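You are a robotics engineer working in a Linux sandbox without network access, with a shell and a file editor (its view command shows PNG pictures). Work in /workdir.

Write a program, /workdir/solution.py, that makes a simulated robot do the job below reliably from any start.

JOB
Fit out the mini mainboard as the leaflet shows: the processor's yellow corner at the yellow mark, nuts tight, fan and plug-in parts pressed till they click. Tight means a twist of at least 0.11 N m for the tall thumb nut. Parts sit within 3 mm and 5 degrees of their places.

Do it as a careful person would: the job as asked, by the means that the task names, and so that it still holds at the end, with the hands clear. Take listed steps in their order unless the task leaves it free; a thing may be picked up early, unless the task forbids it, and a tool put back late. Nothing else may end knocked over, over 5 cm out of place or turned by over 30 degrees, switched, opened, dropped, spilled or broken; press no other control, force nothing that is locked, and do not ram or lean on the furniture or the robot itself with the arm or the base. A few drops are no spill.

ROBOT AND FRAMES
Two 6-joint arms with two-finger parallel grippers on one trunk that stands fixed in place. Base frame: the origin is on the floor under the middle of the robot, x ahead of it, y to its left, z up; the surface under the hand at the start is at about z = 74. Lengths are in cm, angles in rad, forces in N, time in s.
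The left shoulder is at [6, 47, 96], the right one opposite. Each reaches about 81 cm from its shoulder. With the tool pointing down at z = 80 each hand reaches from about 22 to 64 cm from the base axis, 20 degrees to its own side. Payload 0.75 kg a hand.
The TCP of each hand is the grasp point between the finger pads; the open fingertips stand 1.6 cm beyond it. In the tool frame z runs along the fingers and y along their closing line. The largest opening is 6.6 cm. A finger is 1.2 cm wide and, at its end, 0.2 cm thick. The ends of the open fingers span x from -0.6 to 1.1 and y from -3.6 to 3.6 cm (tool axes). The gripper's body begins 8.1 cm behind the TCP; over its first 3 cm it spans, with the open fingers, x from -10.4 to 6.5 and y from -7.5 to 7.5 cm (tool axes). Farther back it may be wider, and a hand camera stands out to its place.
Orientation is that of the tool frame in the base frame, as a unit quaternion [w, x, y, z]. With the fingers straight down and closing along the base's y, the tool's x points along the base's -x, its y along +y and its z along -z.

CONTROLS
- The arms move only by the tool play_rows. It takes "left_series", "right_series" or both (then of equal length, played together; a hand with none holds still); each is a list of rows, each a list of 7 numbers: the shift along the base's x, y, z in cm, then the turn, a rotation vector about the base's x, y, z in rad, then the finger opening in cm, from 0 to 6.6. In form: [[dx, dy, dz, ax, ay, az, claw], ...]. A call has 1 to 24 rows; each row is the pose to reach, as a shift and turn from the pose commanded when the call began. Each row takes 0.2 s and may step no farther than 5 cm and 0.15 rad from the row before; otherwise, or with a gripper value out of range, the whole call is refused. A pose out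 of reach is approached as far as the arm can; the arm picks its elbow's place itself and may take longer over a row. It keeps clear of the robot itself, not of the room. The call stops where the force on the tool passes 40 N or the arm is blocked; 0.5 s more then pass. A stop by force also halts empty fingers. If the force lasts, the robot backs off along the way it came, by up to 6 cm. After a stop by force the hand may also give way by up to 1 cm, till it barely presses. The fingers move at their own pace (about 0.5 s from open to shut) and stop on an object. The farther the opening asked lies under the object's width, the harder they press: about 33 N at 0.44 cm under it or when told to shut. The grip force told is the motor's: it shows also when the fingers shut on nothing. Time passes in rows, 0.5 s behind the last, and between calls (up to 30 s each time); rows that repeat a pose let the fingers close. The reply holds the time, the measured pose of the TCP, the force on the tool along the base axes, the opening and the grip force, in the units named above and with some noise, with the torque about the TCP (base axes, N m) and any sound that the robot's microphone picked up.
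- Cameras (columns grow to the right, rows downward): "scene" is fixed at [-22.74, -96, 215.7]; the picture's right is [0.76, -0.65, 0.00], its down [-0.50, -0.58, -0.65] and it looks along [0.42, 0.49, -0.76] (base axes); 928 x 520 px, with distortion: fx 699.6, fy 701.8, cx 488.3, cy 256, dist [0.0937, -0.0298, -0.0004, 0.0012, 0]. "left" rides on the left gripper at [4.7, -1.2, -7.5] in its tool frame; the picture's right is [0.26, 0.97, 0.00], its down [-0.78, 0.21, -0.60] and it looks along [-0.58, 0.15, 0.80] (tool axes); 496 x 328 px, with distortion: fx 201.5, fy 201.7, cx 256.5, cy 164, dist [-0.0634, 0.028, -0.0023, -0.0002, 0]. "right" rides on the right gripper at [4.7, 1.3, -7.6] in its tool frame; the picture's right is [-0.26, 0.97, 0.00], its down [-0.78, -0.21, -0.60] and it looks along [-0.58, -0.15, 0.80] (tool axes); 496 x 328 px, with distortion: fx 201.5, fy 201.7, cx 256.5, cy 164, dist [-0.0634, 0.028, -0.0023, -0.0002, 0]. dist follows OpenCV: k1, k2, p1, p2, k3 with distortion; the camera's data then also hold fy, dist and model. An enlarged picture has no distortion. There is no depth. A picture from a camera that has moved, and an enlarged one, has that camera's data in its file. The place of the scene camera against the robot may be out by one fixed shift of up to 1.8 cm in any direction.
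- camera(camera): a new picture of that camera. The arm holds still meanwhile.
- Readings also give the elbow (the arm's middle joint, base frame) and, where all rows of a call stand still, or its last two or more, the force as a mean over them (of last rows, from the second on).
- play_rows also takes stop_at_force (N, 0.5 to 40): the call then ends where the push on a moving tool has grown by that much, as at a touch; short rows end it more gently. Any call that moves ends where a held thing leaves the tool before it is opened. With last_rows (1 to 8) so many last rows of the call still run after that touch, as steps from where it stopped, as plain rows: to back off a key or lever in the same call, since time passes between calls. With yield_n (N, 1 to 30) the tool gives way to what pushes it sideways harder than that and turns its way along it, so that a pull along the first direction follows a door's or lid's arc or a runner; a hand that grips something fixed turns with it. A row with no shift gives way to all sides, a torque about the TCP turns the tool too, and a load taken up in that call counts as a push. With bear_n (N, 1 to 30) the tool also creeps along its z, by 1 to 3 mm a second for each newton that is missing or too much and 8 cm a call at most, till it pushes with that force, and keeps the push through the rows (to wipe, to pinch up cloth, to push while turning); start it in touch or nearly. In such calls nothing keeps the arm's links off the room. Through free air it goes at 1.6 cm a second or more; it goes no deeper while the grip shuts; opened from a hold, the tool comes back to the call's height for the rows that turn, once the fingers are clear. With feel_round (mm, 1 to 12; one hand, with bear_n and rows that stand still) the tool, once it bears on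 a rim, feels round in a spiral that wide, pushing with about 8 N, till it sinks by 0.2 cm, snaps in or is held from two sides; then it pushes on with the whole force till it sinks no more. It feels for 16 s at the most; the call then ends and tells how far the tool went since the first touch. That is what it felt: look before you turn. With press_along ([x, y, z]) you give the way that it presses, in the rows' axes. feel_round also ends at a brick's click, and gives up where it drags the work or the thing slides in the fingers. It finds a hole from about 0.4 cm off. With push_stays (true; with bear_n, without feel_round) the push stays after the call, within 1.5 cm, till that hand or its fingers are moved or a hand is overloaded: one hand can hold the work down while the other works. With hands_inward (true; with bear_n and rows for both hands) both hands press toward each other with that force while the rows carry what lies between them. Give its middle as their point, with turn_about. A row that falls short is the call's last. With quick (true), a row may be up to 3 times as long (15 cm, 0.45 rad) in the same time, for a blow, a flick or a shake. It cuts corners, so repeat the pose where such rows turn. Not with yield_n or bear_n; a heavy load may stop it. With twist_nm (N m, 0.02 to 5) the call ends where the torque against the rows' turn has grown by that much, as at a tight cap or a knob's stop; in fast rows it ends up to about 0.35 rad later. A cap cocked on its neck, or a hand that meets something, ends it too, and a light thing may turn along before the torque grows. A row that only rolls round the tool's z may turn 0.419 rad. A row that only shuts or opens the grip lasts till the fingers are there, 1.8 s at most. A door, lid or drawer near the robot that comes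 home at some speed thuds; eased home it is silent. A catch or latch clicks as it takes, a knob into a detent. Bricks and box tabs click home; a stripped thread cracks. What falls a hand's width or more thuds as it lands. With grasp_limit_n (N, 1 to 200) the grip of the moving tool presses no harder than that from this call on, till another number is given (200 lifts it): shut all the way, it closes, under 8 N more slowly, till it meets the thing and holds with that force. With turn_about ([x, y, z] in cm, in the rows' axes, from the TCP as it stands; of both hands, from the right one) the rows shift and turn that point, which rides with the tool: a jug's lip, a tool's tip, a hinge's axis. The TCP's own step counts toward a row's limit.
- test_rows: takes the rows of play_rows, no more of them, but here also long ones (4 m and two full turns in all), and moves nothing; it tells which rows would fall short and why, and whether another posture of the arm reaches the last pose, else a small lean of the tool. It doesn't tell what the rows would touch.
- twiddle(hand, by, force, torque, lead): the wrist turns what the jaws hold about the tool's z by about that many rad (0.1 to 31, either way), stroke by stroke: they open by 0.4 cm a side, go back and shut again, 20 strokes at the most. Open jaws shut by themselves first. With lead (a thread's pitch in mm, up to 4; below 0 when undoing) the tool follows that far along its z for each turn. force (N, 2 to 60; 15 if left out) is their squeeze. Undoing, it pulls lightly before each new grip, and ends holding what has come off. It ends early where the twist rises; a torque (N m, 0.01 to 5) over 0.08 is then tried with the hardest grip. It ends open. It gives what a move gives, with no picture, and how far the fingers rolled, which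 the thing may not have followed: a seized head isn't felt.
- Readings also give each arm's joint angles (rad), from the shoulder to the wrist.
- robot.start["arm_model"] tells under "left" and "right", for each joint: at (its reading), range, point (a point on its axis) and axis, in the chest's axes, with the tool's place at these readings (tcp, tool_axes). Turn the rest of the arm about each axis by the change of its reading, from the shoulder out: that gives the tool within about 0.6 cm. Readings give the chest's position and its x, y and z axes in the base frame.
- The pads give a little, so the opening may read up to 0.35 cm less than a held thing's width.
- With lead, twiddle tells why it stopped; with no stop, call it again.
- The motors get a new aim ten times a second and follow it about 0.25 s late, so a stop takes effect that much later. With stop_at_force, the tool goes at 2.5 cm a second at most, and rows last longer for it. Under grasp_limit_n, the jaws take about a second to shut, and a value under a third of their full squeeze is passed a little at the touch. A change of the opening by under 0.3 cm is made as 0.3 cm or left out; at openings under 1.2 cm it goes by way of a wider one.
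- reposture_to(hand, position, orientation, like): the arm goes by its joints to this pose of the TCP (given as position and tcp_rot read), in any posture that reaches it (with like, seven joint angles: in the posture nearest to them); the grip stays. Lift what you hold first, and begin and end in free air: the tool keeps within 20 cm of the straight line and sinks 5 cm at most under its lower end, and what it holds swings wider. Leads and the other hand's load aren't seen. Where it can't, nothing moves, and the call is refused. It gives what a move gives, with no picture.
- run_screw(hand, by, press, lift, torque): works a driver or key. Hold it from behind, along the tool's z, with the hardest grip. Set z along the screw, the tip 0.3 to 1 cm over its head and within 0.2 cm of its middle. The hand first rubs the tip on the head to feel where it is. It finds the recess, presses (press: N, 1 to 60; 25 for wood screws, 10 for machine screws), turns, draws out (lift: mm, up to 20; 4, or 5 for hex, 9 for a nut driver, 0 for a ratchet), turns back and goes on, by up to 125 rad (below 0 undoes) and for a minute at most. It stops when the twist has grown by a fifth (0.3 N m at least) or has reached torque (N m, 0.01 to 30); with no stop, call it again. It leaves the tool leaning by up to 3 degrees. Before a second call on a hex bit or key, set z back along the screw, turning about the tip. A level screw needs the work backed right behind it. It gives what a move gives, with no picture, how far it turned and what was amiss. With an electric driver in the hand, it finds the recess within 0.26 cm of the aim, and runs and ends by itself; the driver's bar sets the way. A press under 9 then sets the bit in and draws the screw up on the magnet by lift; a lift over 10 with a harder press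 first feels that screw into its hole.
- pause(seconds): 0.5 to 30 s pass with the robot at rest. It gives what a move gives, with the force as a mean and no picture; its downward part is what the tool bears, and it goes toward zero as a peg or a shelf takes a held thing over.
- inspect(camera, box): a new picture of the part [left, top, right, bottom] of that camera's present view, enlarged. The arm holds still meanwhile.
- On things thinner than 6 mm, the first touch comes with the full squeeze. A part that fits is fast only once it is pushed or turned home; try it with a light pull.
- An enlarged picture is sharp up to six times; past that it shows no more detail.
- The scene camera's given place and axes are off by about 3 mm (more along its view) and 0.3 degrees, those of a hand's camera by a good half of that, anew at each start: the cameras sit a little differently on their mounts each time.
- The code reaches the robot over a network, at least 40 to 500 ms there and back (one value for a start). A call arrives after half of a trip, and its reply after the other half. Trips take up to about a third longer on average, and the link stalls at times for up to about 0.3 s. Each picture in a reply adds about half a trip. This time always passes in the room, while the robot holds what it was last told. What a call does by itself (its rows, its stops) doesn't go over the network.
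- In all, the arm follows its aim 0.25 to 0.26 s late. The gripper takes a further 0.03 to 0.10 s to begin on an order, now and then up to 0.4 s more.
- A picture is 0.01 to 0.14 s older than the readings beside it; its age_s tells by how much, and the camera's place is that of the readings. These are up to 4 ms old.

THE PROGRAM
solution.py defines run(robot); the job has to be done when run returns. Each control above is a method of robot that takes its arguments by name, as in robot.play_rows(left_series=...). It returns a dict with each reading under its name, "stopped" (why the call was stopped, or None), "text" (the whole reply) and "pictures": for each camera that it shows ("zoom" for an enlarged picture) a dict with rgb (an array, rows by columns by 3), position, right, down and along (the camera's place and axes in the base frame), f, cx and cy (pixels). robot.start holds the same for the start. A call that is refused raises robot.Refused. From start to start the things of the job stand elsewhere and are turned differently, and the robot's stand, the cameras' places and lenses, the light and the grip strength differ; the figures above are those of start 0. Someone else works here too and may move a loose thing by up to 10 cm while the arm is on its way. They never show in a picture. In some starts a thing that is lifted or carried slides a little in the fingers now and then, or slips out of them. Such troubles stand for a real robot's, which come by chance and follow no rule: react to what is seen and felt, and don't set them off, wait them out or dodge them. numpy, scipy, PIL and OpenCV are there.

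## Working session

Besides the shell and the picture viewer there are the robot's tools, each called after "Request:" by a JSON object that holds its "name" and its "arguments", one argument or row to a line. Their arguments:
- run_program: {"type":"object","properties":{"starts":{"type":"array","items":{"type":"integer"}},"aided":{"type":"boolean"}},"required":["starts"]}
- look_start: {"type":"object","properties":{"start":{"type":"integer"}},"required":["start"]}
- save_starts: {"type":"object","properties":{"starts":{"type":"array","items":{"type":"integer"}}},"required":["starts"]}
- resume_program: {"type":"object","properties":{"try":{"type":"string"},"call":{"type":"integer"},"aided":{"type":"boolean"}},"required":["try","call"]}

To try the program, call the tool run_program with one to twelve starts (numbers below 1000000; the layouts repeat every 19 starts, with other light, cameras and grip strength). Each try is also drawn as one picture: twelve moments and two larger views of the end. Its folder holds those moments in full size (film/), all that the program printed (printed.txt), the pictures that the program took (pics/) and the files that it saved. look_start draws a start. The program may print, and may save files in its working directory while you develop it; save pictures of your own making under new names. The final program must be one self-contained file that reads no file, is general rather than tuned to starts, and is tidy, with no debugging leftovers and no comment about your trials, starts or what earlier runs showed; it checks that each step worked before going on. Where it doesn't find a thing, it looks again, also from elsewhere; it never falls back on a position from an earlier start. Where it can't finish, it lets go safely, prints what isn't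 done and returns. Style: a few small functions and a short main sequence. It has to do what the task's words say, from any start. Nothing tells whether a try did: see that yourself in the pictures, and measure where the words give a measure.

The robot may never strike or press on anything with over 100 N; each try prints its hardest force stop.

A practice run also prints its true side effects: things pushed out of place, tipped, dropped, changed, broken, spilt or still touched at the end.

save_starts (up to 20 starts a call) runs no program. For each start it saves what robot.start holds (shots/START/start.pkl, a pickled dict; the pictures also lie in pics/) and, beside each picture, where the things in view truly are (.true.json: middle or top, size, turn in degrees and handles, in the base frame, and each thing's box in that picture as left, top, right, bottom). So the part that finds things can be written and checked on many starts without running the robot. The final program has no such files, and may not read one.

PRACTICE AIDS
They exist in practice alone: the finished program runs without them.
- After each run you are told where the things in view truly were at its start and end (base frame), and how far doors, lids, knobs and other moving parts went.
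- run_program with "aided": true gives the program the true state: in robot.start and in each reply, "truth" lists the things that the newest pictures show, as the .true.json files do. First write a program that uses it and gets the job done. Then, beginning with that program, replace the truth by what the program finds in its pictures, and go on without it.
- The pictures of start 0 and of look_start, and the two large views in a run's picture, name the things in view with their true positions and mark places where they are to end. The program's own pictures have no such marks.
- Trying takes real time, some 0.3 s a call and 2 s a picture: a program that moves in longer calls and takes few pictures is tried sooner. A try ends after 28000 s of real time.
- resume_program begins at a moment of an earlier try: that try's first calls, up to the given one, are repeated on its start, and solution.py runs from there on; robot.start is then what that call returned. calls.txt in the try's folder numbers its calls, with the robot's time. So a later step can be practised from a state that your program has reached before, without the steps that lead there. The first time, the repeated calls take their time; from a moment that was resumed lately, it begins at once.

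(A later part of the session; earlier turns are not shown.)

Request:
{"name": "resume_program", "arguments": {
  "try": "025_start4",
  "call": 195,
  "aided": true
}}

```text
start 4: the program ran to its end; ended at 433 s after 119 calls; force stops 0; side effects: pc cooler is still touched; picture: runs/030_start4/film.png
truly, at the start (base frame, cm): green mainboard middle [40.8, 2.9, 76.0], turned -92.0 degrees; processor middle [30.9, 19.0, 75.7], turned -93.0 degrees; low cooler middle [46.3, 20.5, 75.5], turned -86.0 degrees; orange spacer middle [46.1, 35.7, 74.6], turned -87.0 degrees; orange spacer middle [36.5, 41.0, 74.6], turned -29.0 degrees; orange spacer middle [60.6, 30.0, 74.6], turned 125.0 degrees; orange spacer middle [38.3, 16.4, 74.6], turned -101.0 degrees; tall thumb nut middle [46.2, -10.0, 75.0], turned -21.0 degrees; tall thumb nut middle [49.3, -15.5, 75.3], turned 130.0 degrees; tall thumb nut middle [68.8, -22.3, 75.0], turned -33.0 degrees; tall thumb nut middle [50.5, -32.6, 75.0], turned 174.0 degrees; red memory module middle [35.7, -9.8, 76.2], turned -92.0 degrees; red memory module middle [35.6, -14.0, 76.2], turned -92.0 degrees; small fan middle [37.3, 34.9, 74.6], turned -148.0 degrees; blue drive middle [33.8, -25.6, 74.6], turned -75.0 degrees; gold heat sink middle [28.1, -21.5, 74.8], turned -44.0 degrees
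truly, at the end (base frame, cm): green mainboard middle [40.8, 2.9, 76.0], turned -92.0 degrees; processor middle [42.1, 5.0, 75.8], turned -92.0 degrees; low cooler middle [42.1, 5.0, 77.7], turned -91.0 degrees; orange spacer middle [38.5, 8.9, 76.0], turned -87.0 degrees; orange spacer middle [45.9, 8.7, 76.0], turned -29.0 degrees; orange spacer middle [60.6, 30.0, 74.6], turned 125.0 degrees; orange spacer middle [38.2, 1.4, 76.0], turned -100.0 degrees; tall thumb nut middle [38.2, 1.4, 78.7], turned 48.0 degrees; tall thumb nut middle [49.3, -15.5, 75.3], turned 130.0 degrees; tall thumb nut middle [68.8, -22.3, 75.0], turned -33.0 degrees; tall thumb nut middle [50.5, -32.6, 75.0], turned 174.0 degrees; red memory module middle [36.1, -8.5, 76.2], turned -86.0 degrees; red memory module middle [36.3, -12.8, 76.2], turned -86.0 degrees; small fan middle [37.3, 34.9, 74.6], turned -148.0 degrees; blue drive middle [33.8, -25.6, 74.6], turned -75.0 degrees; gold heat sink middle [28.1, -21.5, 74.8], turned -44.0 degrees
2 moved [-0.02 -0.02 -0.02] [-0.03 -0.23  0.  ]
width now 5.42 [(204, None, None), (205, None, None), (206, None, None), (207, None, None), (208, None, None), (209, None, None)]
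relate [0.92 0.69 0.63] board [ 0.04  0.01 -0.02] held [0.   0.   0.02] [0.13 0.06 0.01]
  peck 0 [-2.32  0.06 18.05] [ 0.49 -0.06 10.15] [-0.1  -0.07  0.02] [-3.36  0.17  1.  ] []
  down [ 0.01 -1.19  0.36 -0.34  0.04  0.11] [-1.4  1.2  3.6]
  press 4 [-0.19 -1.47  0.46 -0.46  0.04  0.11] [-1.15  1.8   2.24] []
nut 0.7057671262689728 [ 47.29 -10.69  74.98] [-0.93  0.36 -0.  ] [-0.36 -0.93  0.  ]
0 0.78 1.5707963267948966
seen 0.74 [ 0.18 -0.28  0.04  0.01  0.01  0.18]
settle (array([ 0.04, -0.06,  0.07]), 4)
width 1.84 32.9
held 0.52 moved [ 0.23 -0.03 -0.02] [-0.69  0.35  0.65]
relate [0.63 0.63 0.83] board [-0.3  -0.04  0.19] held [ 0.06 -0.01 -0.09] [-0.06  0.11  0.04]
  peck 2 [ 0.05  0.14 18.16] [-0.45  0.54  8.46] [-0.13  0.65 -0.06] [-4.62 -0.05  1.  ] []
[-0.35 -0.42  3.94 -0.22  0.67  0.18] [ 0.1 -0.1  3.7]
settle (array([ 0.01,  0.08, -0.03]), 4)
call 268
0 q6 2.603 lag 8 tq 0.04 None None 350
   height 0.64 3.966331645689394 hand [ 2.44 -1.98  2.02]
1 q6 2.595 lag 7 tq 0.05 None None 364
   height 0.59 3.386009214789425 hand [ 2.95 -1.57  1.57]
0 q6 -2.454 lag 7 tq 0.09 None None
1 q6 -2.306 lag 9 tq 0.02 None None
2 q6 -2.158 lag 10 tq 0.07 None None
3 q6 -2.005 lag 7 tq 0.06 None None
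4 q6 -1.859 lag 11 tq 0.04 None None
5 q6 -1.705 lag 7 tq 0.04 None None
6 q6 -1.552 lag 5 tq 0.08 None None
7 q6 -1.406 lag 8 tq 0.06 None None
8 q6 -1.255 lag 7 tq 0.08 None None
9 q6 -1.105 lag 7 tq 0.1 None None
10 q6 -0.956 lag 8 tq 0.04 None None
11 q6 -0.806 lag 9 tq 0.07 None None
12 q6 -0.652 lag 4 tq 0.04 None None
13 q6 -0.506 lag 9 tq 0.08 None None
14 q6 -0.356 lag 8 tq 0.05 None None
15 q6 -0.203 lag 5 tq 0.05 None None
16 q6 -0.051 lag 4 tq 0.08 None None
17 q6 0.099 lag 3 tq 0.07 None None
18 q6 0.249 lag 3 tq 0.04 None None
19 q6 0.396 lag 6 tq 0.05 None None
20 q6 0.549 lag 3 tq 0.07 None None
21 q6 0.698 lag 4 tq 0.05 None None
22 q6 0.849 lag 3 tq 0.05 None None
23 q6 0.997 lag 5 tq 0.05 None None
24 q6 1.145 lag 7 tq 0.07 None None
25 q6 1.296 lag 6 tq 0.1 None None
26 q6 1.447 lag 5 tq 0.08 None None
27 q6 1.599 lag 4 tq 0.05 None None
28 q6 1.750 lag 3 tq 0.04 None None
29 q6 1.902 lag 0 tq 0.03 None None
right joints allow a turn about the tool's z of: [1.047, -4.887] | stops so far: 7, the hardest at 56 N
   height 0.72 2.694536587049754 hand [ 0.88 -1.01  4.85]
```

```bash
cd /workdir && ls && wc -l src/* *.py | tail -60
```

```text
__pycache__
build.py
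core.py
dev.py
devkit.py
dv.py
e1.py
e10.py
e11.py
e12.py
e13.py
e14.py
e15.py
e2.py
e3.py
e4.py
e5.py
e6.py
e7.py
e8.py
e9.py
ecal.py
ekit.py
kin.py
mb.py
mf.py
mk.py
mk2.py
mk3.py
ml.py
mp.py
pics
runs
shots
solution.py
src
start0
t1.py
t10.py
t2.py
t3.py
t4.py
t5.py
t6.py
t7.py
t8.py
t9.py
tmp
tools_m.py
vis.py
    76 src/1_geometry.py
   178 src/2_vision.py
    75 src/3_shapes.py
   143 src/4_hand.py
    37 src/5_calibrate.py
     6 build.py
   511 core.py
    25 dev.py
    43 devkit.py
    55 dv.py
    44 e1.py
    18 e10.py
    29 e11.py
    18 e12.py
    40 e13.py
    51 e14.py
    54 e15.py
    18 e2.py
    20 e3.py
    13 e4.py
    21 e5.py
    18 e6.py
    31 e7.py
    17 e8.py
    18 e9.py
    30 ecal.py
   128 ekit.py
    24 kin.py
    33 mb.py
    38 mf.py
    27 mk.py
    23 mk2.py
    24 mk3.py
    22 ml.py
    69 mp.py
   774 solution.py
    14 t1.py
    33 t10.py
    16 t2.py
    21 t3.py
    28 t4.py
    32 t5.py
    37 t6.py
    15 t7.py
     5 t8.py
    55 t9.py
     8 tools_m.py
   246 vis.py
  3261 total
```

```bash
cd /workdir && cat src/1_geometry.py src/2_vision.py src/3_shapes.py
```

```text
import cv2
import numpy as np
from scipy.optimize import least_squares
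from scipy.spatial import ConvexHull
from scipy.spatial.transform import Rotation

X, Y, Z = np.eye(3)


def unit(v):
    return v / (np.linalg.norm(v, axis=-1, keepdims=True) + 1e-12)


def pose(at=(0, 0, 0), turn=(0, 0, 0)):
    T = np.eye(4)
    T[:3, 3] = at
    T[:3, :3] = turn if np.ndim(turn) == 2 else Rotation.from_rotvec(turn).as_matrix()
    return T


def inv(T):
    return pose(-T[:3, 3] @ T[:3, :3], T[:3, :3].T)


def apply(T, points):
    return points @ T[:3, :3].T + T[:3, 3]


def offset(A, B):
    """Shift and turn that lead from pose A to pose B, in A's axes."""
    D = inv(A) @ B
    return np.r_[D[:3, 3], Rotation.from_matrix(D[:3, :3]).as_rotvec()]


def nudged(T, d):
    return T @ pose(d[:3], d[3:6])


class Solid:
    """A convex body. Its colour is relative to the bench; None marks one that only hides things."""

    def __init__(self, corners, colour=None, sides=None):
        self.corners = np.array(corners, float)
        self.colour, self.sides = colour, sides
        hull = ConvexHull(self.corners)
        self.planes = np.unique(hull.equations.round(6), axis=0)
        edges = [(*np.delete(tri, k), i, j) for i, tri in enumerate(hull.simplices)
                 for k, j in enumerate(hull.neighbors[i])
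                 if j > i and hull.equations[i, :3] @ hull.equations[j, :3] < 0.9999]
        a, b, i, j = np.array(edges).T
        self.ends = np.sort([a, b], axis=0).T
        self.faces = np.stack([hull.equations[i, :3], hull.equations[j, :3]], 1)
        self.middle = self.corners.mean(0)
        self.radius = np.linalg.norm(self.corners - self.middle, axis=1).max()


def prism(outline, z0, z1, *colours):
    return Solid([(x, y, z) for z in (z0, z1) for x, y in outline], *colours)


def box(x, y, half_x, half_y, z0, z1, *colours, cut=0):
    corner = [(half_x, half_y - cut), (half_x - cut, half_y)][:2 if cut else 1]
    return prism([(x + i * a, y + j * b) for a, b in corner for i in (-1, 1) for j in (-1, 1)], z0, z1, *colours)


def drum(x, y, radius, z0, z1, *colours, n=20):
    a = np.arange(n) * 2 * np.pi / n
    r = radius * 2 / (1 + np.cos(np.pi / n))
    return prism(np.c_[x + r * np.cos(a), y + r * np.sin(a)], z0, z1, *colours)


def rim(x, y, half_x, half_y, wall, z0, z1, *colours):
    return [box(x + s * (half_x + wall / 2), y, wall / 2, half_y + wall, z0, z1, *colours) for s in (-1, 1)] + \
           [box(x, y + s * (half_y + wall / 2), half_x + wall, wall / 2, z0, z1, *colours) for s in (-1, 1)]


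class View:
    """An undistorted picture with the pose of its camera."""

    def __init__(self, picture, T, white=(150, 150, 150)):
        self.rgb = picture['rgb'].astype(np.float32) / np.float32(white)
        self.f, self.centre = picture['f'], np.array([picture['cx'], picture['cy']]) - 0.5
        self.size = np.array(self.rgb.shape[1::-1])
        self.T = T
        self.covers = []

    def project(self, points):
        p = apply(inv(self.T), points)
        return p[..., :2] / np.maximum(p[..., 2:], 0.01) * self.f + self.centre

    def rays(self, pixels):
        return unit(np.c_[(pixels - self.centre) / self.f, np.ones(len(pixels))]) @ self.T[:3, :3].T

    def inside(self, pixels, margin=0):
        return ((pixels >= margin) & (pixels <= self.size - 1 - margin)).all(-1)

    def colours(self, pixels):
        return cv2.remap(self.rgb, pixels.astype(np.float32), None, cv2.INTER_LINEAR, borderMode=cv2.BORDER_REPLICATE)


def trace(view, pixels, scene):
    """Distance, expected colour (nan if unknown) and surface normal along the pixels' rays."""
    rays = view.rays(pixels)
    far = np.full(len(rays), np.inf)
    colour, normal = np.full((len(rays), 3), np.nan), np.zeros((len(rays), 3))
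    for solids, T in scene:
        eye, ways = apply(inv(T), view.T[:3, 3]), rays @ T[:3, :3]
        for solid in solids:
            to = solid.middle - eye
            near = np.flatnonzero((ways @ to) ** 2 > to @ to - solid.radius ** 2)
            if not len(near):
                continue
            slope = ways[near] @ solid.planes[:, :3].T
            t = -(solid.planes[:, :3] @ eye + solid.planes[:, 3]) / (slope + 1e-12)
            entry = np.where(slope < 0, t, -np.inf)
            face, first = entry.argmax(1), entry.max(1)
            hit = (first > 0) & (first < np.where(slope < 0, np.inf, t).min(1)) & (first < far[near])
            near, faces = near[hit], solid.planes[face[hit], :3] @ T[:3, :3].T
            far[near], normal[near] = first[hit], faces
            colour[near] = shade(solid, faces)
    return far, colour, normal


def shade(solid, normals):
    if solid.colour is None:
        return np.nan
    top = np.clip(normals[:, 2:], 0, 1)
    side = 0.7 * np.array(solid.colour) if solid.sides is None else np.array(solid.sides)
    return np.where(top > 0.95, solid.colour, top * solid.colour + (1 - top) * side)


def outline(view, solids, T, around):
    """Points on the visible edges of a thing, their normals in the picture and the colours on both sides."""
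    eye = apply(inv(T), view.T[:3, 3])
    rows = []
    for k, solid in enumerate(solids):
        a, b = solid.corners[solid.ends.T]
        facing = np.einsum('eij,ej->ei', solid.faces, eye - a) > 0
        sharp = (solid.faces[:, 0] * solid.faces[:, 1]).sum(1) < 0.6
        shown = np.flatnonzero((facing[:, 0] != facing[:, 1]) | facing.all(1) & sharp)
        step = 4 * np.linalg.norm(eye - solid.middle) / view.f
        count = np.ceil(np.linalg.norm(b - a, axis=1)[shown] / step).astype(int)
        edge = np.repeat(shown, count)
        part = np.concatenate([(np.arange(n) + 0.5) / n for n in count] + [[]])[:, None]
        rows.append(np.c_[a[edge] + part * (b - a)[edge], unit(b - a)[edge], edge * 0 + k, solid.ends[edge], part])
    rows = np.vstack(rows)
    rows = rows[view.inside(view.project(apply(T, rows[:, :3])), 4)]
    points = apply(T, rows[:, :3])
    pixels = view.project(points)
    along = unit(view.project(apply(T, rows[:, :3] + 0.01 * rows[:, 3:6])) - pixels)
    across = along[:, ::-1] * (1, -1)
    probes = pixels + np.array([-0.1, 0.1, -1.5, 1.5])[:, None, None] * across
    far, colour, normal = trace(view, probes.reshape(-1, 2), [(solids, T), *around, *view.covers])
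    far, colour, normal = far.reshape(4, -1), colour.reshape(4, -1, 3), normal.reshape(4, -1, 3)
    depth = np.linalg.norm(points - view.T[:3, 3], axis=1)
    seen = np.abs(far[:2] - depth).min(0) < 0.03
    seen &= far[:2].min(0) > depth - 0.03
    clean = (np.abs(colour[:2] - colour[2:]).max((0, 2)) < 0.08)
    keep = seen & clean & (np.linalg.norm(colour[3] - colour[2], axis=1) > 0.1)
    return rows[keep], pixels[keep], across[keep], colour[2][keep], colour[3][keep]


def edge_scores(view, pixels, across, before, after, reach):
    """How well the picture matches each expected colour step, at shifts of -reach..reach pixels."""
    shifts = np.arange(-reach - 3, reach + 3.1, 0.5)
    lines = pixels[:, None] + shifts[:, None] * across[:, None]
    aside = across[:, None, ::-1] * (1, -1)
    line = sum(view.colours(lines + s * aside) for s in (-1.2, 0, 1.2)) / 3
    step = (after - before)[:, None]
    size = np.linalg.norm(step, axis=2)
    slope = ((line[:, 8:-4] - line[:, 4:-8]) * step).sum(2) / size
    miss = mismatch(line[:, 1:-11], before[:, None]) + mismatch(line[:, 11:-1], after[:, None])
    strength = np.maximum(slope, 0) / (0.3 * size + 0.05)
    return strength / (1 + strength) * 2 / (1 + miss) * view.inside(lines[:, 6:-6], 2), slope


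def mismatch(seen, expected):
    """Squared colour distance that forgives brightness more than hue."""
    d = np.log((seen + 0.15) / (expected + 0.15))
    light = d.mean(-1)
    return (light / 0.55) ** 2 + (((d - light[..., None]) / 0.35) ** 2).sum(-1)


def motion(view, T, points, across):
    """Pixels across each edge per unit of the thing's own shift and turn."""
    here = view.project(apply(T, points))
    return np.stack([((view.project(apply(nudged(T, d), points)) - here) * across).sum(1)
                     for d in np.eye(6) * 1e-4], 1) * 1e4


def peaks(score, slope, reach):
    """Sub-pixel places of the edges along each line, with their scores."""
    left, mid, right = slope[:, :-2], slope[:, 1:-1], slope[:, 2:]
    top = (mid > left) & (mid >= right)
    place = np.arange(-reach + 0.5, reach, 0.5) + 0.25 * (right - left) / np.where(top, 2 * mid - left - right, 1)
    return np.where(top, place, 0), np.where(top, score[:, 1:-1], 0)


def reliance(view, T, rows, across):
    """Weights of edge points. Those on one side of one solid share their error, so they share one vote."""
    group = rows[:, 6].astype(int) * 4 + np.rint(np.arctan2(*across.T) * 4 / np.pi).astype(int) % 4
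    distance = np.linalg.norm(apply(T, rows[:, :3]) - view.T[:3, 3], axis=1)
    return 2 / (np.bincount(group)[group] + 12) / (.4 ** 2 + (.012 * view.f / distance) ** 2)


def fit(solids, start, spread, views, around=(), rounds=4):
    """Fits a thing's pose to its edges. `spread` (6 x n) spans the doubt about `start`, in its own axes.

    Gives the pose and the share of its edges that were found."""
    spread = np.diag(spread) if np.ndim(spread) == 1 else spread
    n = spread.shape[1]
    state, share = np.zeros(n), 0
    for turn in range(rounds):
        T = nudged(start, spread @ state)
        edges = [(view, *outline(view, solids or view.shape, T, around)) for view in views]
        edges = [e for e in edges if len(e[1])]
        if sum(len(e[1]) for e in edges) < 12:
            return T, 0
        J = np.vstack([motion(view, T, rows[:, :3], across) for view, rows, _, across, *_ in edges]) @ spread
        trust = np.concatenate([reliance(view, T, rows, across) for view, rows, _, across, *_ in edges])
        width = 0.35 ** turn
        reach = int(np.clip(3 * width * np.percentile(np.linalg.norm(J, axis=1), 80), 4, 60))
        score, slope = map(np.vstack, zip(*[edge_scores(e[0], *e[2:], reach) for e in edges]))
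        move = search(score, J, trust, state, width, reach) if turn < rounds - 1 else np.zeros(n)
        place, worth = peaks(score, slope, reach)
        for tolerance in (3, 2, 1.5, 1.5, 1.2, 1.2):
            miss = place - (J @ move)[:, None]
            weight = worth / (1 + (miss / tolerance) ** 2) ** 2
            best = np.arange(len(J)), weight.argmax(1)
            weight, miss = weight[best] * trust, miss[best]
            move += np.linalg.solve(J.T @ (J * weight[:, None]) + np.eye(n), J.T @ (weight * miss) - state - move)
        state = state + move
        share = np.average((np.abs(miss) < 1.5) & (worth[best] > 0.25), weights=trust)
    return nudged(start, spread @ state), share


def search(score, J, trust, state, width, reach):
    """The move that lays most edge points on matching steps, by ever narrower random sampling."""
    chance = np.random.default_rng(0)
    some = chance.choice(len(J), 300, p=trust / trust.sum())
    score, J = score[some], J[some]
    score = cv2.dilate(score.astype(np.float32), np.ones((1, 3)))
    moves = chance.normal(size=(1500, len(state))) * width
    moves[0] = 0
    for blur in (reach / 6, reach / 12, reach / 24, 0.3):
        soft = cv2.GaussianBlur(score, (0, 1), 2 * max(blur, 0.3), borderType=cv2.BORDER_CONSTANT)
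        columns = np.clip(np.rint((moves @ J.T + reach) * 2).astype(int), 0, score.shape[1] - 1)
        worth = soft[np.arange(len(J)), columns].mean(1)
        worth *= 1 - 0.008 * ((state + moves) ** 2).sum(1)
        elite = moves[np.argsort(-worth)[:30]]
        sharpness = J.T @ J / len(J) / max(blur, 0.5) ** 2 + np.eye(len(state)) * 4 / width ** 2
        jumps = chance.normal(size=(900, len(state))) @ np.linalg.cholesky(np.linalg.inv(sharpness)).T
        moves = np.vstack([elite, np.repeat(elite, 30, 0) + jumps])
    return elite[0]
TABLE = 74.0
GREEN, WHITE, DARK, BLACK = (.41, .6, .47), (1.42, 1.39, 1.37), (.44, .45, .46), (.2, .2, .2)
YELLOW, WOOD, METAL, DULL = (1.5, 1.35, .6), (1., .76, .52), (1.15, 1.13, 1.1), (.62, .62, .62)
CORNERS = [(-1, -1), (-1, 1), (1, 1), (1, -1)]
SOCKET = np.array([-2.2, 1.2])
STUDS = [SOCKET + 3.75 * np.array(corner) for corner in CORNERS]
SLOTS = (4.93, 7.23)


def mark(x, y, leg, z):
    return prism([(x, y), (x + leg, y), (x, y + leg)], z, z + .005, YELLOW)


def board_shape():
    z, mirror, plastic = 1.36, (.22, .37, .29), (.33, .33, .34)
    shape = [box(0, 0, 9.29, 9.29, 0, .57, DARK, (.28, .28, .28), cut=.3), box(0, 0, 8.48, 8.48, 1.15, z, GREEN, cut=.1),
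             mark(-5.3, -1.15, .92, z), box(5.9, -7.75, 1.5, .45, z, 2.43, WHITE, DULL),
             box(*SOCKET, 1.92, 1.92, z, 1.5, WHITE), box(*SOCKET, 1.745, 1.745, z, 1.505, (1.05, .88, .42)),
             *rim(*SOCKET, 1.92, 1.92, .2, z, 1.69, WHITE, (.75, .75, .75)),
             box(2.6, -6.2, 1.54, 1.54, z, 1.745, WHITE, DULL), box(-7.2, 1.2, 1.04, 1.64, z, 1.74, plastic, BLACK),
             box(-3.6, -6.2, 4.23, 1.33, z, 1.75, plastic, BLACK)]
    for x in SLOTS:
        shape += [box(x, .8, .28, 6.7, z, 2., (.22, .22, .22), (.13, .13, .13))]
        shape += [box(x, .8 + end, .27, .245, z, 2.23, WHITE, DULL) for end in (-6.945, 6.945)]
    for x, half, top in (-6.6, .79, 2.72), (-4.5, .74, 2.82), (-2.4, .79, 2.02), (-.21, .73, 2.82), (1.99, .58, 2.32):
        shape += [box(x, 7.65, half, .84, z, top, METAL, mirror)]
    shape += [drum(-4.39 + .8 * k, 5.79, .27, z, 2.16, METAL, mirror, n=10) for k in range(6)]
    shape += [drum(8 * i, 8 * j, .24, z, 1.54, METAL, n=10) for i, j in CORNERS]
    return shape + [drum(*stud, .2, z, 3.88, METAL, DULL, n=10) for stud in STUDS]


def cooler_shape():
    shape = [box(0, 0, 2.7, 2.58, .46, .8, DULL, DULL), box(0, 0, 1.5, 1.5, 0, .46)]
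    shape += [box(x, 0, .07, 2.58, .8, 2.79, METAL, (.55, .55, .55)) for x in np.linspace(-2.63, 2.63, 14)]
    for i, j in CORNERS:
        x, y = (i + j) / 2, (i - j) / 2
        shape += [box(2.65 * x, 2.65 * y, .09 + 1.3 * abs(y), .09 + 1.3 * abs(x), 2.4, 3.02, METAL, DULL),
                  drum(3.75 * i, 3.75 * j, .69, .46, .62, METAL, DULL),
                  drum(3.75 * i, 3.75 * j, .25, .62, .625, (.4, .4, .4), n=12),
                  prism([(i * (a + s), j * (a - s)) for a in (2, 3.45) for s in (-.34, .34)], .46, .619, METAL, DULL)]
    return shape


def finger_shape(width, grow=0, colour=(.18, .18, .18)):
    """Both fingers in the tool frame; `grow` thickens them."""
    levels = [(1.44 + grow, .5, 0, .18), (-3.7, 1.9, .48, 2.45), (-4.5, 2.7, .72, 2.64), (-5.25, 2.75, .72, 2.64),
              (-7.4, 1.8, .95, 2.6)]
    rings = [[(i * (half + grow), y + width / 2, z) for i in (-1, 1) for y in (inner - grow, outer + grow)]
             for z, half, inner, outer in levels]
    return [Solid(apply(FINGERS, np.vstack(part) * (1, side, 1)), shade, shade)
            for part, shade in ((rings[:2], colour), (rings[1:], None)) for side in (-1, 1)]


FINGERS = pose((.27, 0, .2), Y * .063)
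BENCH = ([box(0, 0, 300, 300, -1, 0, (1, 1, 1))], pose(Z * TABLE))
BOARD = board_shape()
SHAPES = {
    'processor': [box(0, 0, 1.88, 1.88, 0, .135, (.38, .63, .46)),
                  box(0, 0, 1.58, 1.58, .135, .58, METAL, (.45, .6, .5), cut=.11), mark(-1.425, -1.425, 1.275, .58)],
    'heat sink': [box(0, 0, 1.3, 1.3, 0, .5, (.7, .5, .15), (.5, .38, .14))]
    + [box(x, 0, .06, 1.3, .5, 1.69, (1.15, .9, .33), (.5, .35, .1)) for x in np.linspace(-1.24, 1.24, 9)],
    'drive': [box(0, 0, 3.99, 1.09, 0, .35, (.18, .28, .23)), box(0, 0, 3.76, 1.1, .35, .7, (.1, .2, .48), (.2, .3, .55))]
    + [box(0, y, 3.76, .06, .7, 1.2, (.38, .55, .96), (.15, .27, .55)) for y in np.linspace(-1.04, 1.04, 7)],
    'radio': [box(0, 0, .8, 1.4, 0, .6, (.66, .5, .9), (.38, .29, .52)),
              box(0, 0, .7, 1.1, .6, 1.25, (.66, .5, .9), (.38, .29, .52)), box(0, 0, .5, .81, 1.25, 1.255, (1.28,) * 3)],
    'spacer': [drum(0, 0, .615, 0, 1.2, (1.42, .87, .48), (.8, .45, .25)),
               drum(0, 0, .24, -.005, 1.205, (.48, .2, .08), (.48, .2, .08), n=12)],
    'cooler': cooler_shape(),
    'nut': [drum(0, 0, .54, 0, 2.1, (.27, .27, .29), BLACK), drum(0, 0, .985, 2.1, 3.3, (.33, .34, .38), BLACK)],
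    'fan': [box(0, 0, 2.5, 2.5, 0, 1.2, (.38, .38, .39), (.25, .25, .26), cut=.25), drum(0, 0, 2.3, 1.2, 1.205),
            drum(0, 0, .85, 1.2, 1.21, (1.25, 1.25, 1.25))]
    + [drum(2.065 * i, 2.065 * j, .155, 1.2, 1.205, (.09, .09, .09), n=10) for i, j in CORNERS],
    'memory': [Solid([(i * x, j * y, z) for x, y, z in ((.34, 6.35, .68), (.34, 6.35, 3.1), (.2, 6.15, 3.3)) for i, j in CORNERS],
                     (1., .3, .35), (.52, .14, .15)), box(0, 0, .07, 6.65, 0, .68, (1., .8, .4))],
}
```

```bash
cd /workdir && cat src/4_hand.py src/5_calibrate.py build.py devkit.py ecal.py
```

```text
SHOULDERS = {'left': np.array([6, 47, 96.]), 'right': np.array([6, -47, 96.])}
UPPER_ARM, FOREARM, WRIST = np.array([5.955, 0, 30]), 30, 19.98
OPEN = 6.6


def spin(axis, angle):
    return Rotation.from_rotvec(np.multiply.outer(angle, axis)).as_matrix()


def forward(side, q):
    """Tool pose for six joint angles."""
    R = spin(Z, q[0]) @ spin(Y, q[1])
    elbow = SHOULDERS[side] + R @ UPPER_ARM
    R = R @ spin(Y, q[2] - np.pi / 2)
    tool = R @ spin(X, q[3]) @ spin(Y, q[4]) @ spin(X, q[5]) @ spin(Y, np.pi / 2)
    return pose(elbow + FOREARM * R[:, 0] + WRIST * tool[:, 2], tool)


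def inverse(side, T):
    """Joint angles for one or many tool poses."""
    x, y, z = (T[..., :3, 3] - WRIST * T[..., :3, 2] - SHOULDERS[side]).T
    out, upper, crook = np.hypot(x, y), np.linalg.norm(UPPER_ARM), np.arctan2(UPPER_ARM[0], UPPER_ARM[2])
    bend = np.arccos(np.clip((out ** 2 + z ** 2 - upper ** 2 - FOREARM ** 2) / (2 * upper * FOREARM), -1, 1))
    swing = np.arctan2(y, x)
    lift = np.arctan2(out, z) - np.arctan2(FOREARM * np.sin(bend), upper + FOREARM * np.cos(bend)) - crook
    M = spin(Y, np.pi / 2 - lift - bend - crook) @ spin(Z, -swing) @ T[..., :3, :3] @ spin(Y, -np.pi / 2)
    return np.stack([swing, lift, bend + crook, np.arctan2(M[..., 1, 0], -M[..., 2, 0]),
                     np.arccos(np.clip(M[..., 0, 0], -1, 1)), np.arctan2(M[..., 0, 1], M[..., 0, 2])], -1)


def lag(q, way):
    """How far the soft joints rest behind their command, after moving in the given directions."""
    load, lean = np.sin(q[1] + .196), np.cos(q[1] + q[2] + q[4] - np.pi / 2)
    return (way * (5, 6.3 + 10.4 * load, 8, 3, 1.7, 5) - np.array([0, 7.1 + 19.6 * load, 10, 0, 6 * lean, 0])) / 1000


def upright(at, yaw=0., lean=0.):
    """A tool pose that points down and leans towards the direction `yaw`."""
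    return pose(at, spin(Z, yaw) @ spin(Y, np.pi - lean))


def shifted(T, by):
    return pose(by) @ T


def camera_pose(picture):
    axes = np.array([picture['right'], picture['down'], picture['along']]).T
    return pose(picture['position'], Rotation.from_matrix(axes).as_matrix())


class Hand:
    """One arm with its gripper and camera. Poses are true ones; `offsets` leads from the motors' readings to them."""

    def __init__(self, robot, side):
        self.robot, self.side = robot, side
        self.offsets, self.opening, self.white = np.zeros(6), OPEN, np.array([150., 150., 150.])
        self.note(robot.start)
        self.lens = robot.start['pictures'][side]
        self.given_mount = self.mount = inv(self.read) @ camera_pose(self.lens)
        self.aim, self.wanted = self.read, self.q

    def note(self, reply):
        w, x, y, z = reply[self.side + '_tcp_rot']
        self.read = pose(reply[self.side + '_position'], Rotation.from_quat([x, y, z, w]).as_matrix())
        self.q = inverse(self.side, self.read)
        self.width, self.reply = reply[self.side + '_width'], reply
        self.force = np.array(reply.get(self.side + '_mean force', reply[self.side + '_force']))

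    def true(self, q):
        return forward(self.side, q + self.offsets)

    def joints(self, T):
        return inverse(self.side, T) - self.offsets

    @property
    def pose(self):
        return self.true(self.q)

    def play(self, path, **how):
        """Follows joint angles, one set a row, and makes up for the joints' lag. Tells whether it was stopped."""
        behind = [self.q, self.q, *path]
        aims = [forward(self.side, q + lag(q, np.clip((q - old) / .003, -1, 1))) for q, old in zip(path, behind)]
        rows = []
        for old, new in zip([self.aim, *aims], aims):
            d = offset(old, new)
            n = int(max(np.linalg.norm(d[:3]) / 4.8, np.linalg.norm(d[3:]) / .145)) + 1
            rows += [nudged(old, d * k / n) for k in range(1, n + 1)]
        self.wanted = path[-1]
        return any(self.send(rows[first:first + 24], **how) for first in range(0, len(rows), 24))

    def send(self, aims, **how):
        rows = [[*(T[:3, 3] - self.aim[:3, 3]), *Rotation.from_matrix(T[:3, :3] @ self.aim[:3, :3].T).as_rotvec(),
                 self.opening] for T in aims]
        self.note(self.robot.play_rows(**{self.side + '_series': np.round(rows, 5).tolist()}, **how))
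        if not self.reply['stopped']:
            self.aim = aims[-1]
            return False
        d = offset(self.aim, aims[-1])
        part = offset(self.aim, self.read)[:3] @ d[:3] / (d[:3] @ d[:3] + 1e-9)
        self.aim = nudged(self.aim, d * part) if "row's line" in self.reply['text'] else self.read
        self.wanted = self.q
        return True

    def go(self, T, step=2.5, **how):
        """Moves the tool along a straight line."""
        start = self.true(self.wanted)
        d = offset(start, T)
        n = int(max(np.linalg.norm(d[:3]) / step, np.linalg.norm(d[3:]) / .09)) + 1
        return self.play([self.joints(nudged(start, d * k / n)) for k in range(1, n + 1)], **how)

    def swing(self, T):
        """Moves by the joints; afterwards the commanded pose is known exactly."""
        self.wanted = self.joints(T)
        self.aim = forward(self.side, self.wanted + lag(self.wanted, np.sign(self.wanted - self.q)))
        x, y, z, w = Rotation.from_matrix(self.aim[:3, :3]).as_quat()
        like = np.insert(self.wanted * ((-1, 1, 1, -1, 1, -1) if self.side == 'left' else 1), 2, 0)
        self.note(self.robot.reposture_to(hand=self.side, position=self.aim[:3, 3].tolist(), orientation=[w, x, y, z],
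                                          like=like.tolist()))

    def grip(self, opening, **how):
        self.opening = float(np.clip(opening, 0, OPEN))
        self.send([self.aim] * 3, **how)

    def look(self, points=None):
        """A view from the hand's camera, enlarged to frame the given points."""
        size = np.array(self.lens['rgb'].shape[1::-1])
        low, high = size * 0, size
        if points is not None:
            p = apply(inv(self.pose @ self.mount), points)
            p = np.clip(p[:, :2] / np.maximum(p[:, 2:], .1), -1.3, 1.3)
            square = (p ** 2).sum(1, keepdims=True)
            p = p * (1 + self.lens['dist'][0] * square + self.lens['dist'][1] * square ** 2)
            p = p * self.lens['f'] + (self.lens['cx'], self.lens['cy'])
            span = size * np.clip((np.ptp(p, axis=0) / size).max() * 1.1, 1 / 6, 1)
            low = np.clip((p.min(0) + p.max(0) - span) / 2, 0, size - span)
            high = low + span
        picture = self.robot.inspect(camera=self.side, box=[int(v) for v in (*low, *high)])['pictures']['zoom']
        self.q = inverse(self.side, camera_pose(picture) @ inv(self.given_mount))
        view = View(picture, self.pose @ self.mount, self.white)
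        view.q, view.covers = self.q, [(finger_shape(self.width, .06, None), self.pose)]
        return view


def bench_grey(rgb):
    pixels = rgb.reshape(-1, 3).astype(float)
    grey = (np.ptp(pixels, axis=1) < .22 * pixels.max(1)) & (pixels.max(1) > 80) & (pixels.max(1) < 215)
    return np.median(pixels[grey], 0)


def fit_mount(hand):
    """Finds the camera's true place on the gripper from the fingers, at three openings."""
    views, sky = [], ([box(0, 0, 900, 900, 30, 31, (1, 1, 1), (1, 1, 1))], np.eye(4))
    for opening in (1.5, 4, OPEN):
        hand.grip(opening)
        view = hand.look(apply(hand.pose, np.array([[0, y, z] for y in (-4.2, 4.2) for z in (-2.5, 2.5)])))
        view.T, view.covers, view.shape = hand.given_mount, [], finger_shape(hand.width)
        views.append(view)
    T, share = fit(None, np.eye(4), np.array([.2, .2, .2, .004, .004, .004]), views, [sky], rounds=4)
    hand.mount = inv(T) @ hand.given_mount
    return share


def fit_offsets(hands, sightings, board):
    """Finds the joint offsets of the arms and the board's pose that explain all sightings of the board."""
    def place(x):
        return nudged(board, np.r_[x[0], x[1], 0, 0, 0, x[2]])

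    def misfit(x):
        rows = [x[:3] / (5, 5, .2), x[3:] / .04]
        for hand, q, seen in sightings:
            tool = forward(hand.side, q + x[3:].reshape(-1, 6)[hands.index(hand)])
            rows.append(offset(tool, place(x) @ inv(seen)) / (.06, .06, .06, .004, .004, .004))
        return np.concatenate(rows)

    x = least_squares(misfit, np.zeros(3 + 6 * len(hands)), loss='soft_l1', f_scale=3).x
    for hand, offsets in zip(hands, x[3:].reshape(-1, 6)):
        hand.offsets = offsets
    return place(x), misfit(x)[3 + 6 * len(hands):].reshape(-1, 6)


import sys,glob
parts=[open(f).read() for f in sorted(glob.glob('/workdir/src/[0-9]*.py'))]
core=''.join(p.rstrip('\n')+'\n\n\n' for p in parts).rstrip('\n')+'\n'
open('/workdir/core.py','w').write(core)
extra=''.join('\n\n'+open(f).read() for f in (['/workdir/devkit.py']+sys.argv[1:] if sys.argv[1:] else []))
open('/workdir/solution.py','w').write(core+extra)
import pickle as _pk, sys as _sys, time as _time, os as _os, re as _re
np.set_printoptions(suppress=True, linewidth=200, precision=2)
NAMES = {'green mainboard': 'board', 'processor': 'processor', 'low cooler': 'cooler', 'orange spacer': 'spacer', 'tall thumb nut': 'nut',
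         'red memory module': 'memory', 'small fan': 'fan', 'blue drive': 'drive', 'gold heat sink': 'heat sink', 'purple radio module': 'radio'}
class Proxy:
    def __init__(s, robot, n=0):
        s.r, s.n, s.start, s.Refused, s.truth, s.log = robot, n, robot.start, robot.Refused, robot.start.get('truth'), []
    def __getattr__(s, name):
        f = getattr(s.r, name)
        def call(**kw):
            r = f(**kw); s.n += 1
            if r.get('truth'): s.truth = r['truth']
            s.log.append((s.n, name, kw, {k: v for k, v in r.items() if k != 'pictures'}))
            return r
        return call
def extra(reply):
    return ' | '.join(l for l in reply['text'].split('\n') if not _re.match(r'(left_|right_|chest |time)', l) and l.strip())[:400]
def true_pose(t):
    return pose([*t['centre'][:2], t['foot_top_z'][0]], Z * np.radians(t['yaw']))
def truth_of(robot, kind):
    return [t for t in robot.truth if NAMES[t['name']] == kind]
def draw(view, solids, T, around=(), s=1, im=None, col=(255, 0, 255)):
    if im is None: im = cv2.resize(np.clip(view.rgb * 150, 0, 255).astype('uint8'), None, fx=s, fy=s, interpolation=cv2.INTER_CUBIC)
    rows, px, ac, a, b = outline(view, solids, T, around)
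    for p in (px + .5) * s - .5: cv2.circle(im, (int(p[0] * 16), int(p[1] * 16)), 10, col, -1, cv2.LINE_AA, 4)
    return im
def save(ims, name='tmp/a.png', n=3):
    h = max(i.shape[0] for i in ims); w = max(i.shape[1] for i in ims)
    ims = [np.pad(i, ((0, h - i.shape[0]), (0, w - i.shape[1]), (0, 0))) for i in ims]
    while len(ims) % n: ims.append(ims[0] * 0)
    cv2.imwrite(name, np.vstack([np.hstack(ims[i:i + n]) for i in range(0, len(ims), n)])[..., ::-1])
def raw(view): return np.clip(view.rgb * 150, 0, 255).astype('uint8')
class _P(_pk.Pickler):
    def persistent_id(s, o):
        if isinstance(o, Proxy): return 'robot'
        if isinstance(o, type) and globals().get(o.__name__) is o and o.__module__ == Proxy.__module__: return o.__name__
class _U(_pk.Unpickler):
    robot = None
    def persistent_load(s, i): return s.robot if i == 'robot' else globals()[i]
def dump(o, name):
    with open(name, 'wb') as f: _P(f).dump(o)
def undump(name, robot=None):
    u = _U(open(name, 'rb')); u.robot = robot; return u.load()
def spread_about(T, pivot, shift, turn):
    """doubt of a thing at T when the viewer is shifted/turned about pivot"""
    A = inv(T) @ pivot; R = A[:3, :3]; S = np.zeros((6, 6))
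    S[:3, :3] = R * shift; S[3:, 3:] = R * turn; S[:3, 3:] = np.cross(A[:3, 3], R.T).T * turn
    return S
def corners(solids, T): return apply(T, np.vstack([s.corners for s in solids]))
def aimed(hand, target, yaw, lean, dist):
    T = upright((0, 0, 0), yaw, lean); eye = T @ hand.mount
    look = unit(eye[:3, 2] - .3 * eye[:3, 1])
    return shifted(T, target - look * dist - eye[:3, 3])
def calibrate(robot):
    hands = [Hand(robot, s) for s in ('left', 'right')]
    board = true_pose(truth_of(robot, 'board')[0]); sightings = []
    park = {h: upright([36, 34 * np.sign(SHOULDERS[h.side][1]), 92]) for h in hands}
    for h in hands: h.swing(park[h])
    for h in hands:
        h.white = bench_grey(h.look().rgb * h.white); sh = fit_mount(h); print(h.side, 'white', h.white, 'fingers', round(sh, 2), offset(h.given_mount, h.mount) * [1, 1, 1, 57, 57, 57])
        az = np.arctan2(*(board[:3, 3] - SHOULDERS[h.side])[1::-1]); first = True
        for dyaw, lean, dist in ((0, .2, 27), (.7, .1, 24), (-.7, .1, 24), (-.5, .3, 20), (.4, .3, 20), (0, 0, 19), (1.3, -.1, 21), (-1.3, -.1, 21)):
            T = aimed(h, board[:3, 3] + Z, az + dyaw, lean, dist)
            T[2, 3] = max(T[2, 3], 83)
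            while h.joints(T)[1] > 1.05: T = shifted(T, [-np.cos(az), -np.sin(az), 0])
            h.swing(T); v = h.look(corners(BOARD[:1], board))
            n = len([s for s in sightings if s[0] is h])
            B, sh = fit(BOARD, board, spread_about(board, h.pose, *((.9, .05), (.4, .02))[n > 1]), [v], [(BENCH[0], board)], rounds=6)
            if sh > .5: sightings.append((h, v.q, inv(h.pose) @ B))
            board, res = fit_offsets(hands, sightings, board); print(round(sh, 2), end=' ')
        h.swing(park[h])
    print('\nboard', board[:3, 3], [np.degrees(h.offsets) for h in hands]); print(np.sqrt((res ** 2).mean(0)) * [.6, .6, .6, 4, 4, 4], 'mm mrad')
    return hands, board, park, sightings
```

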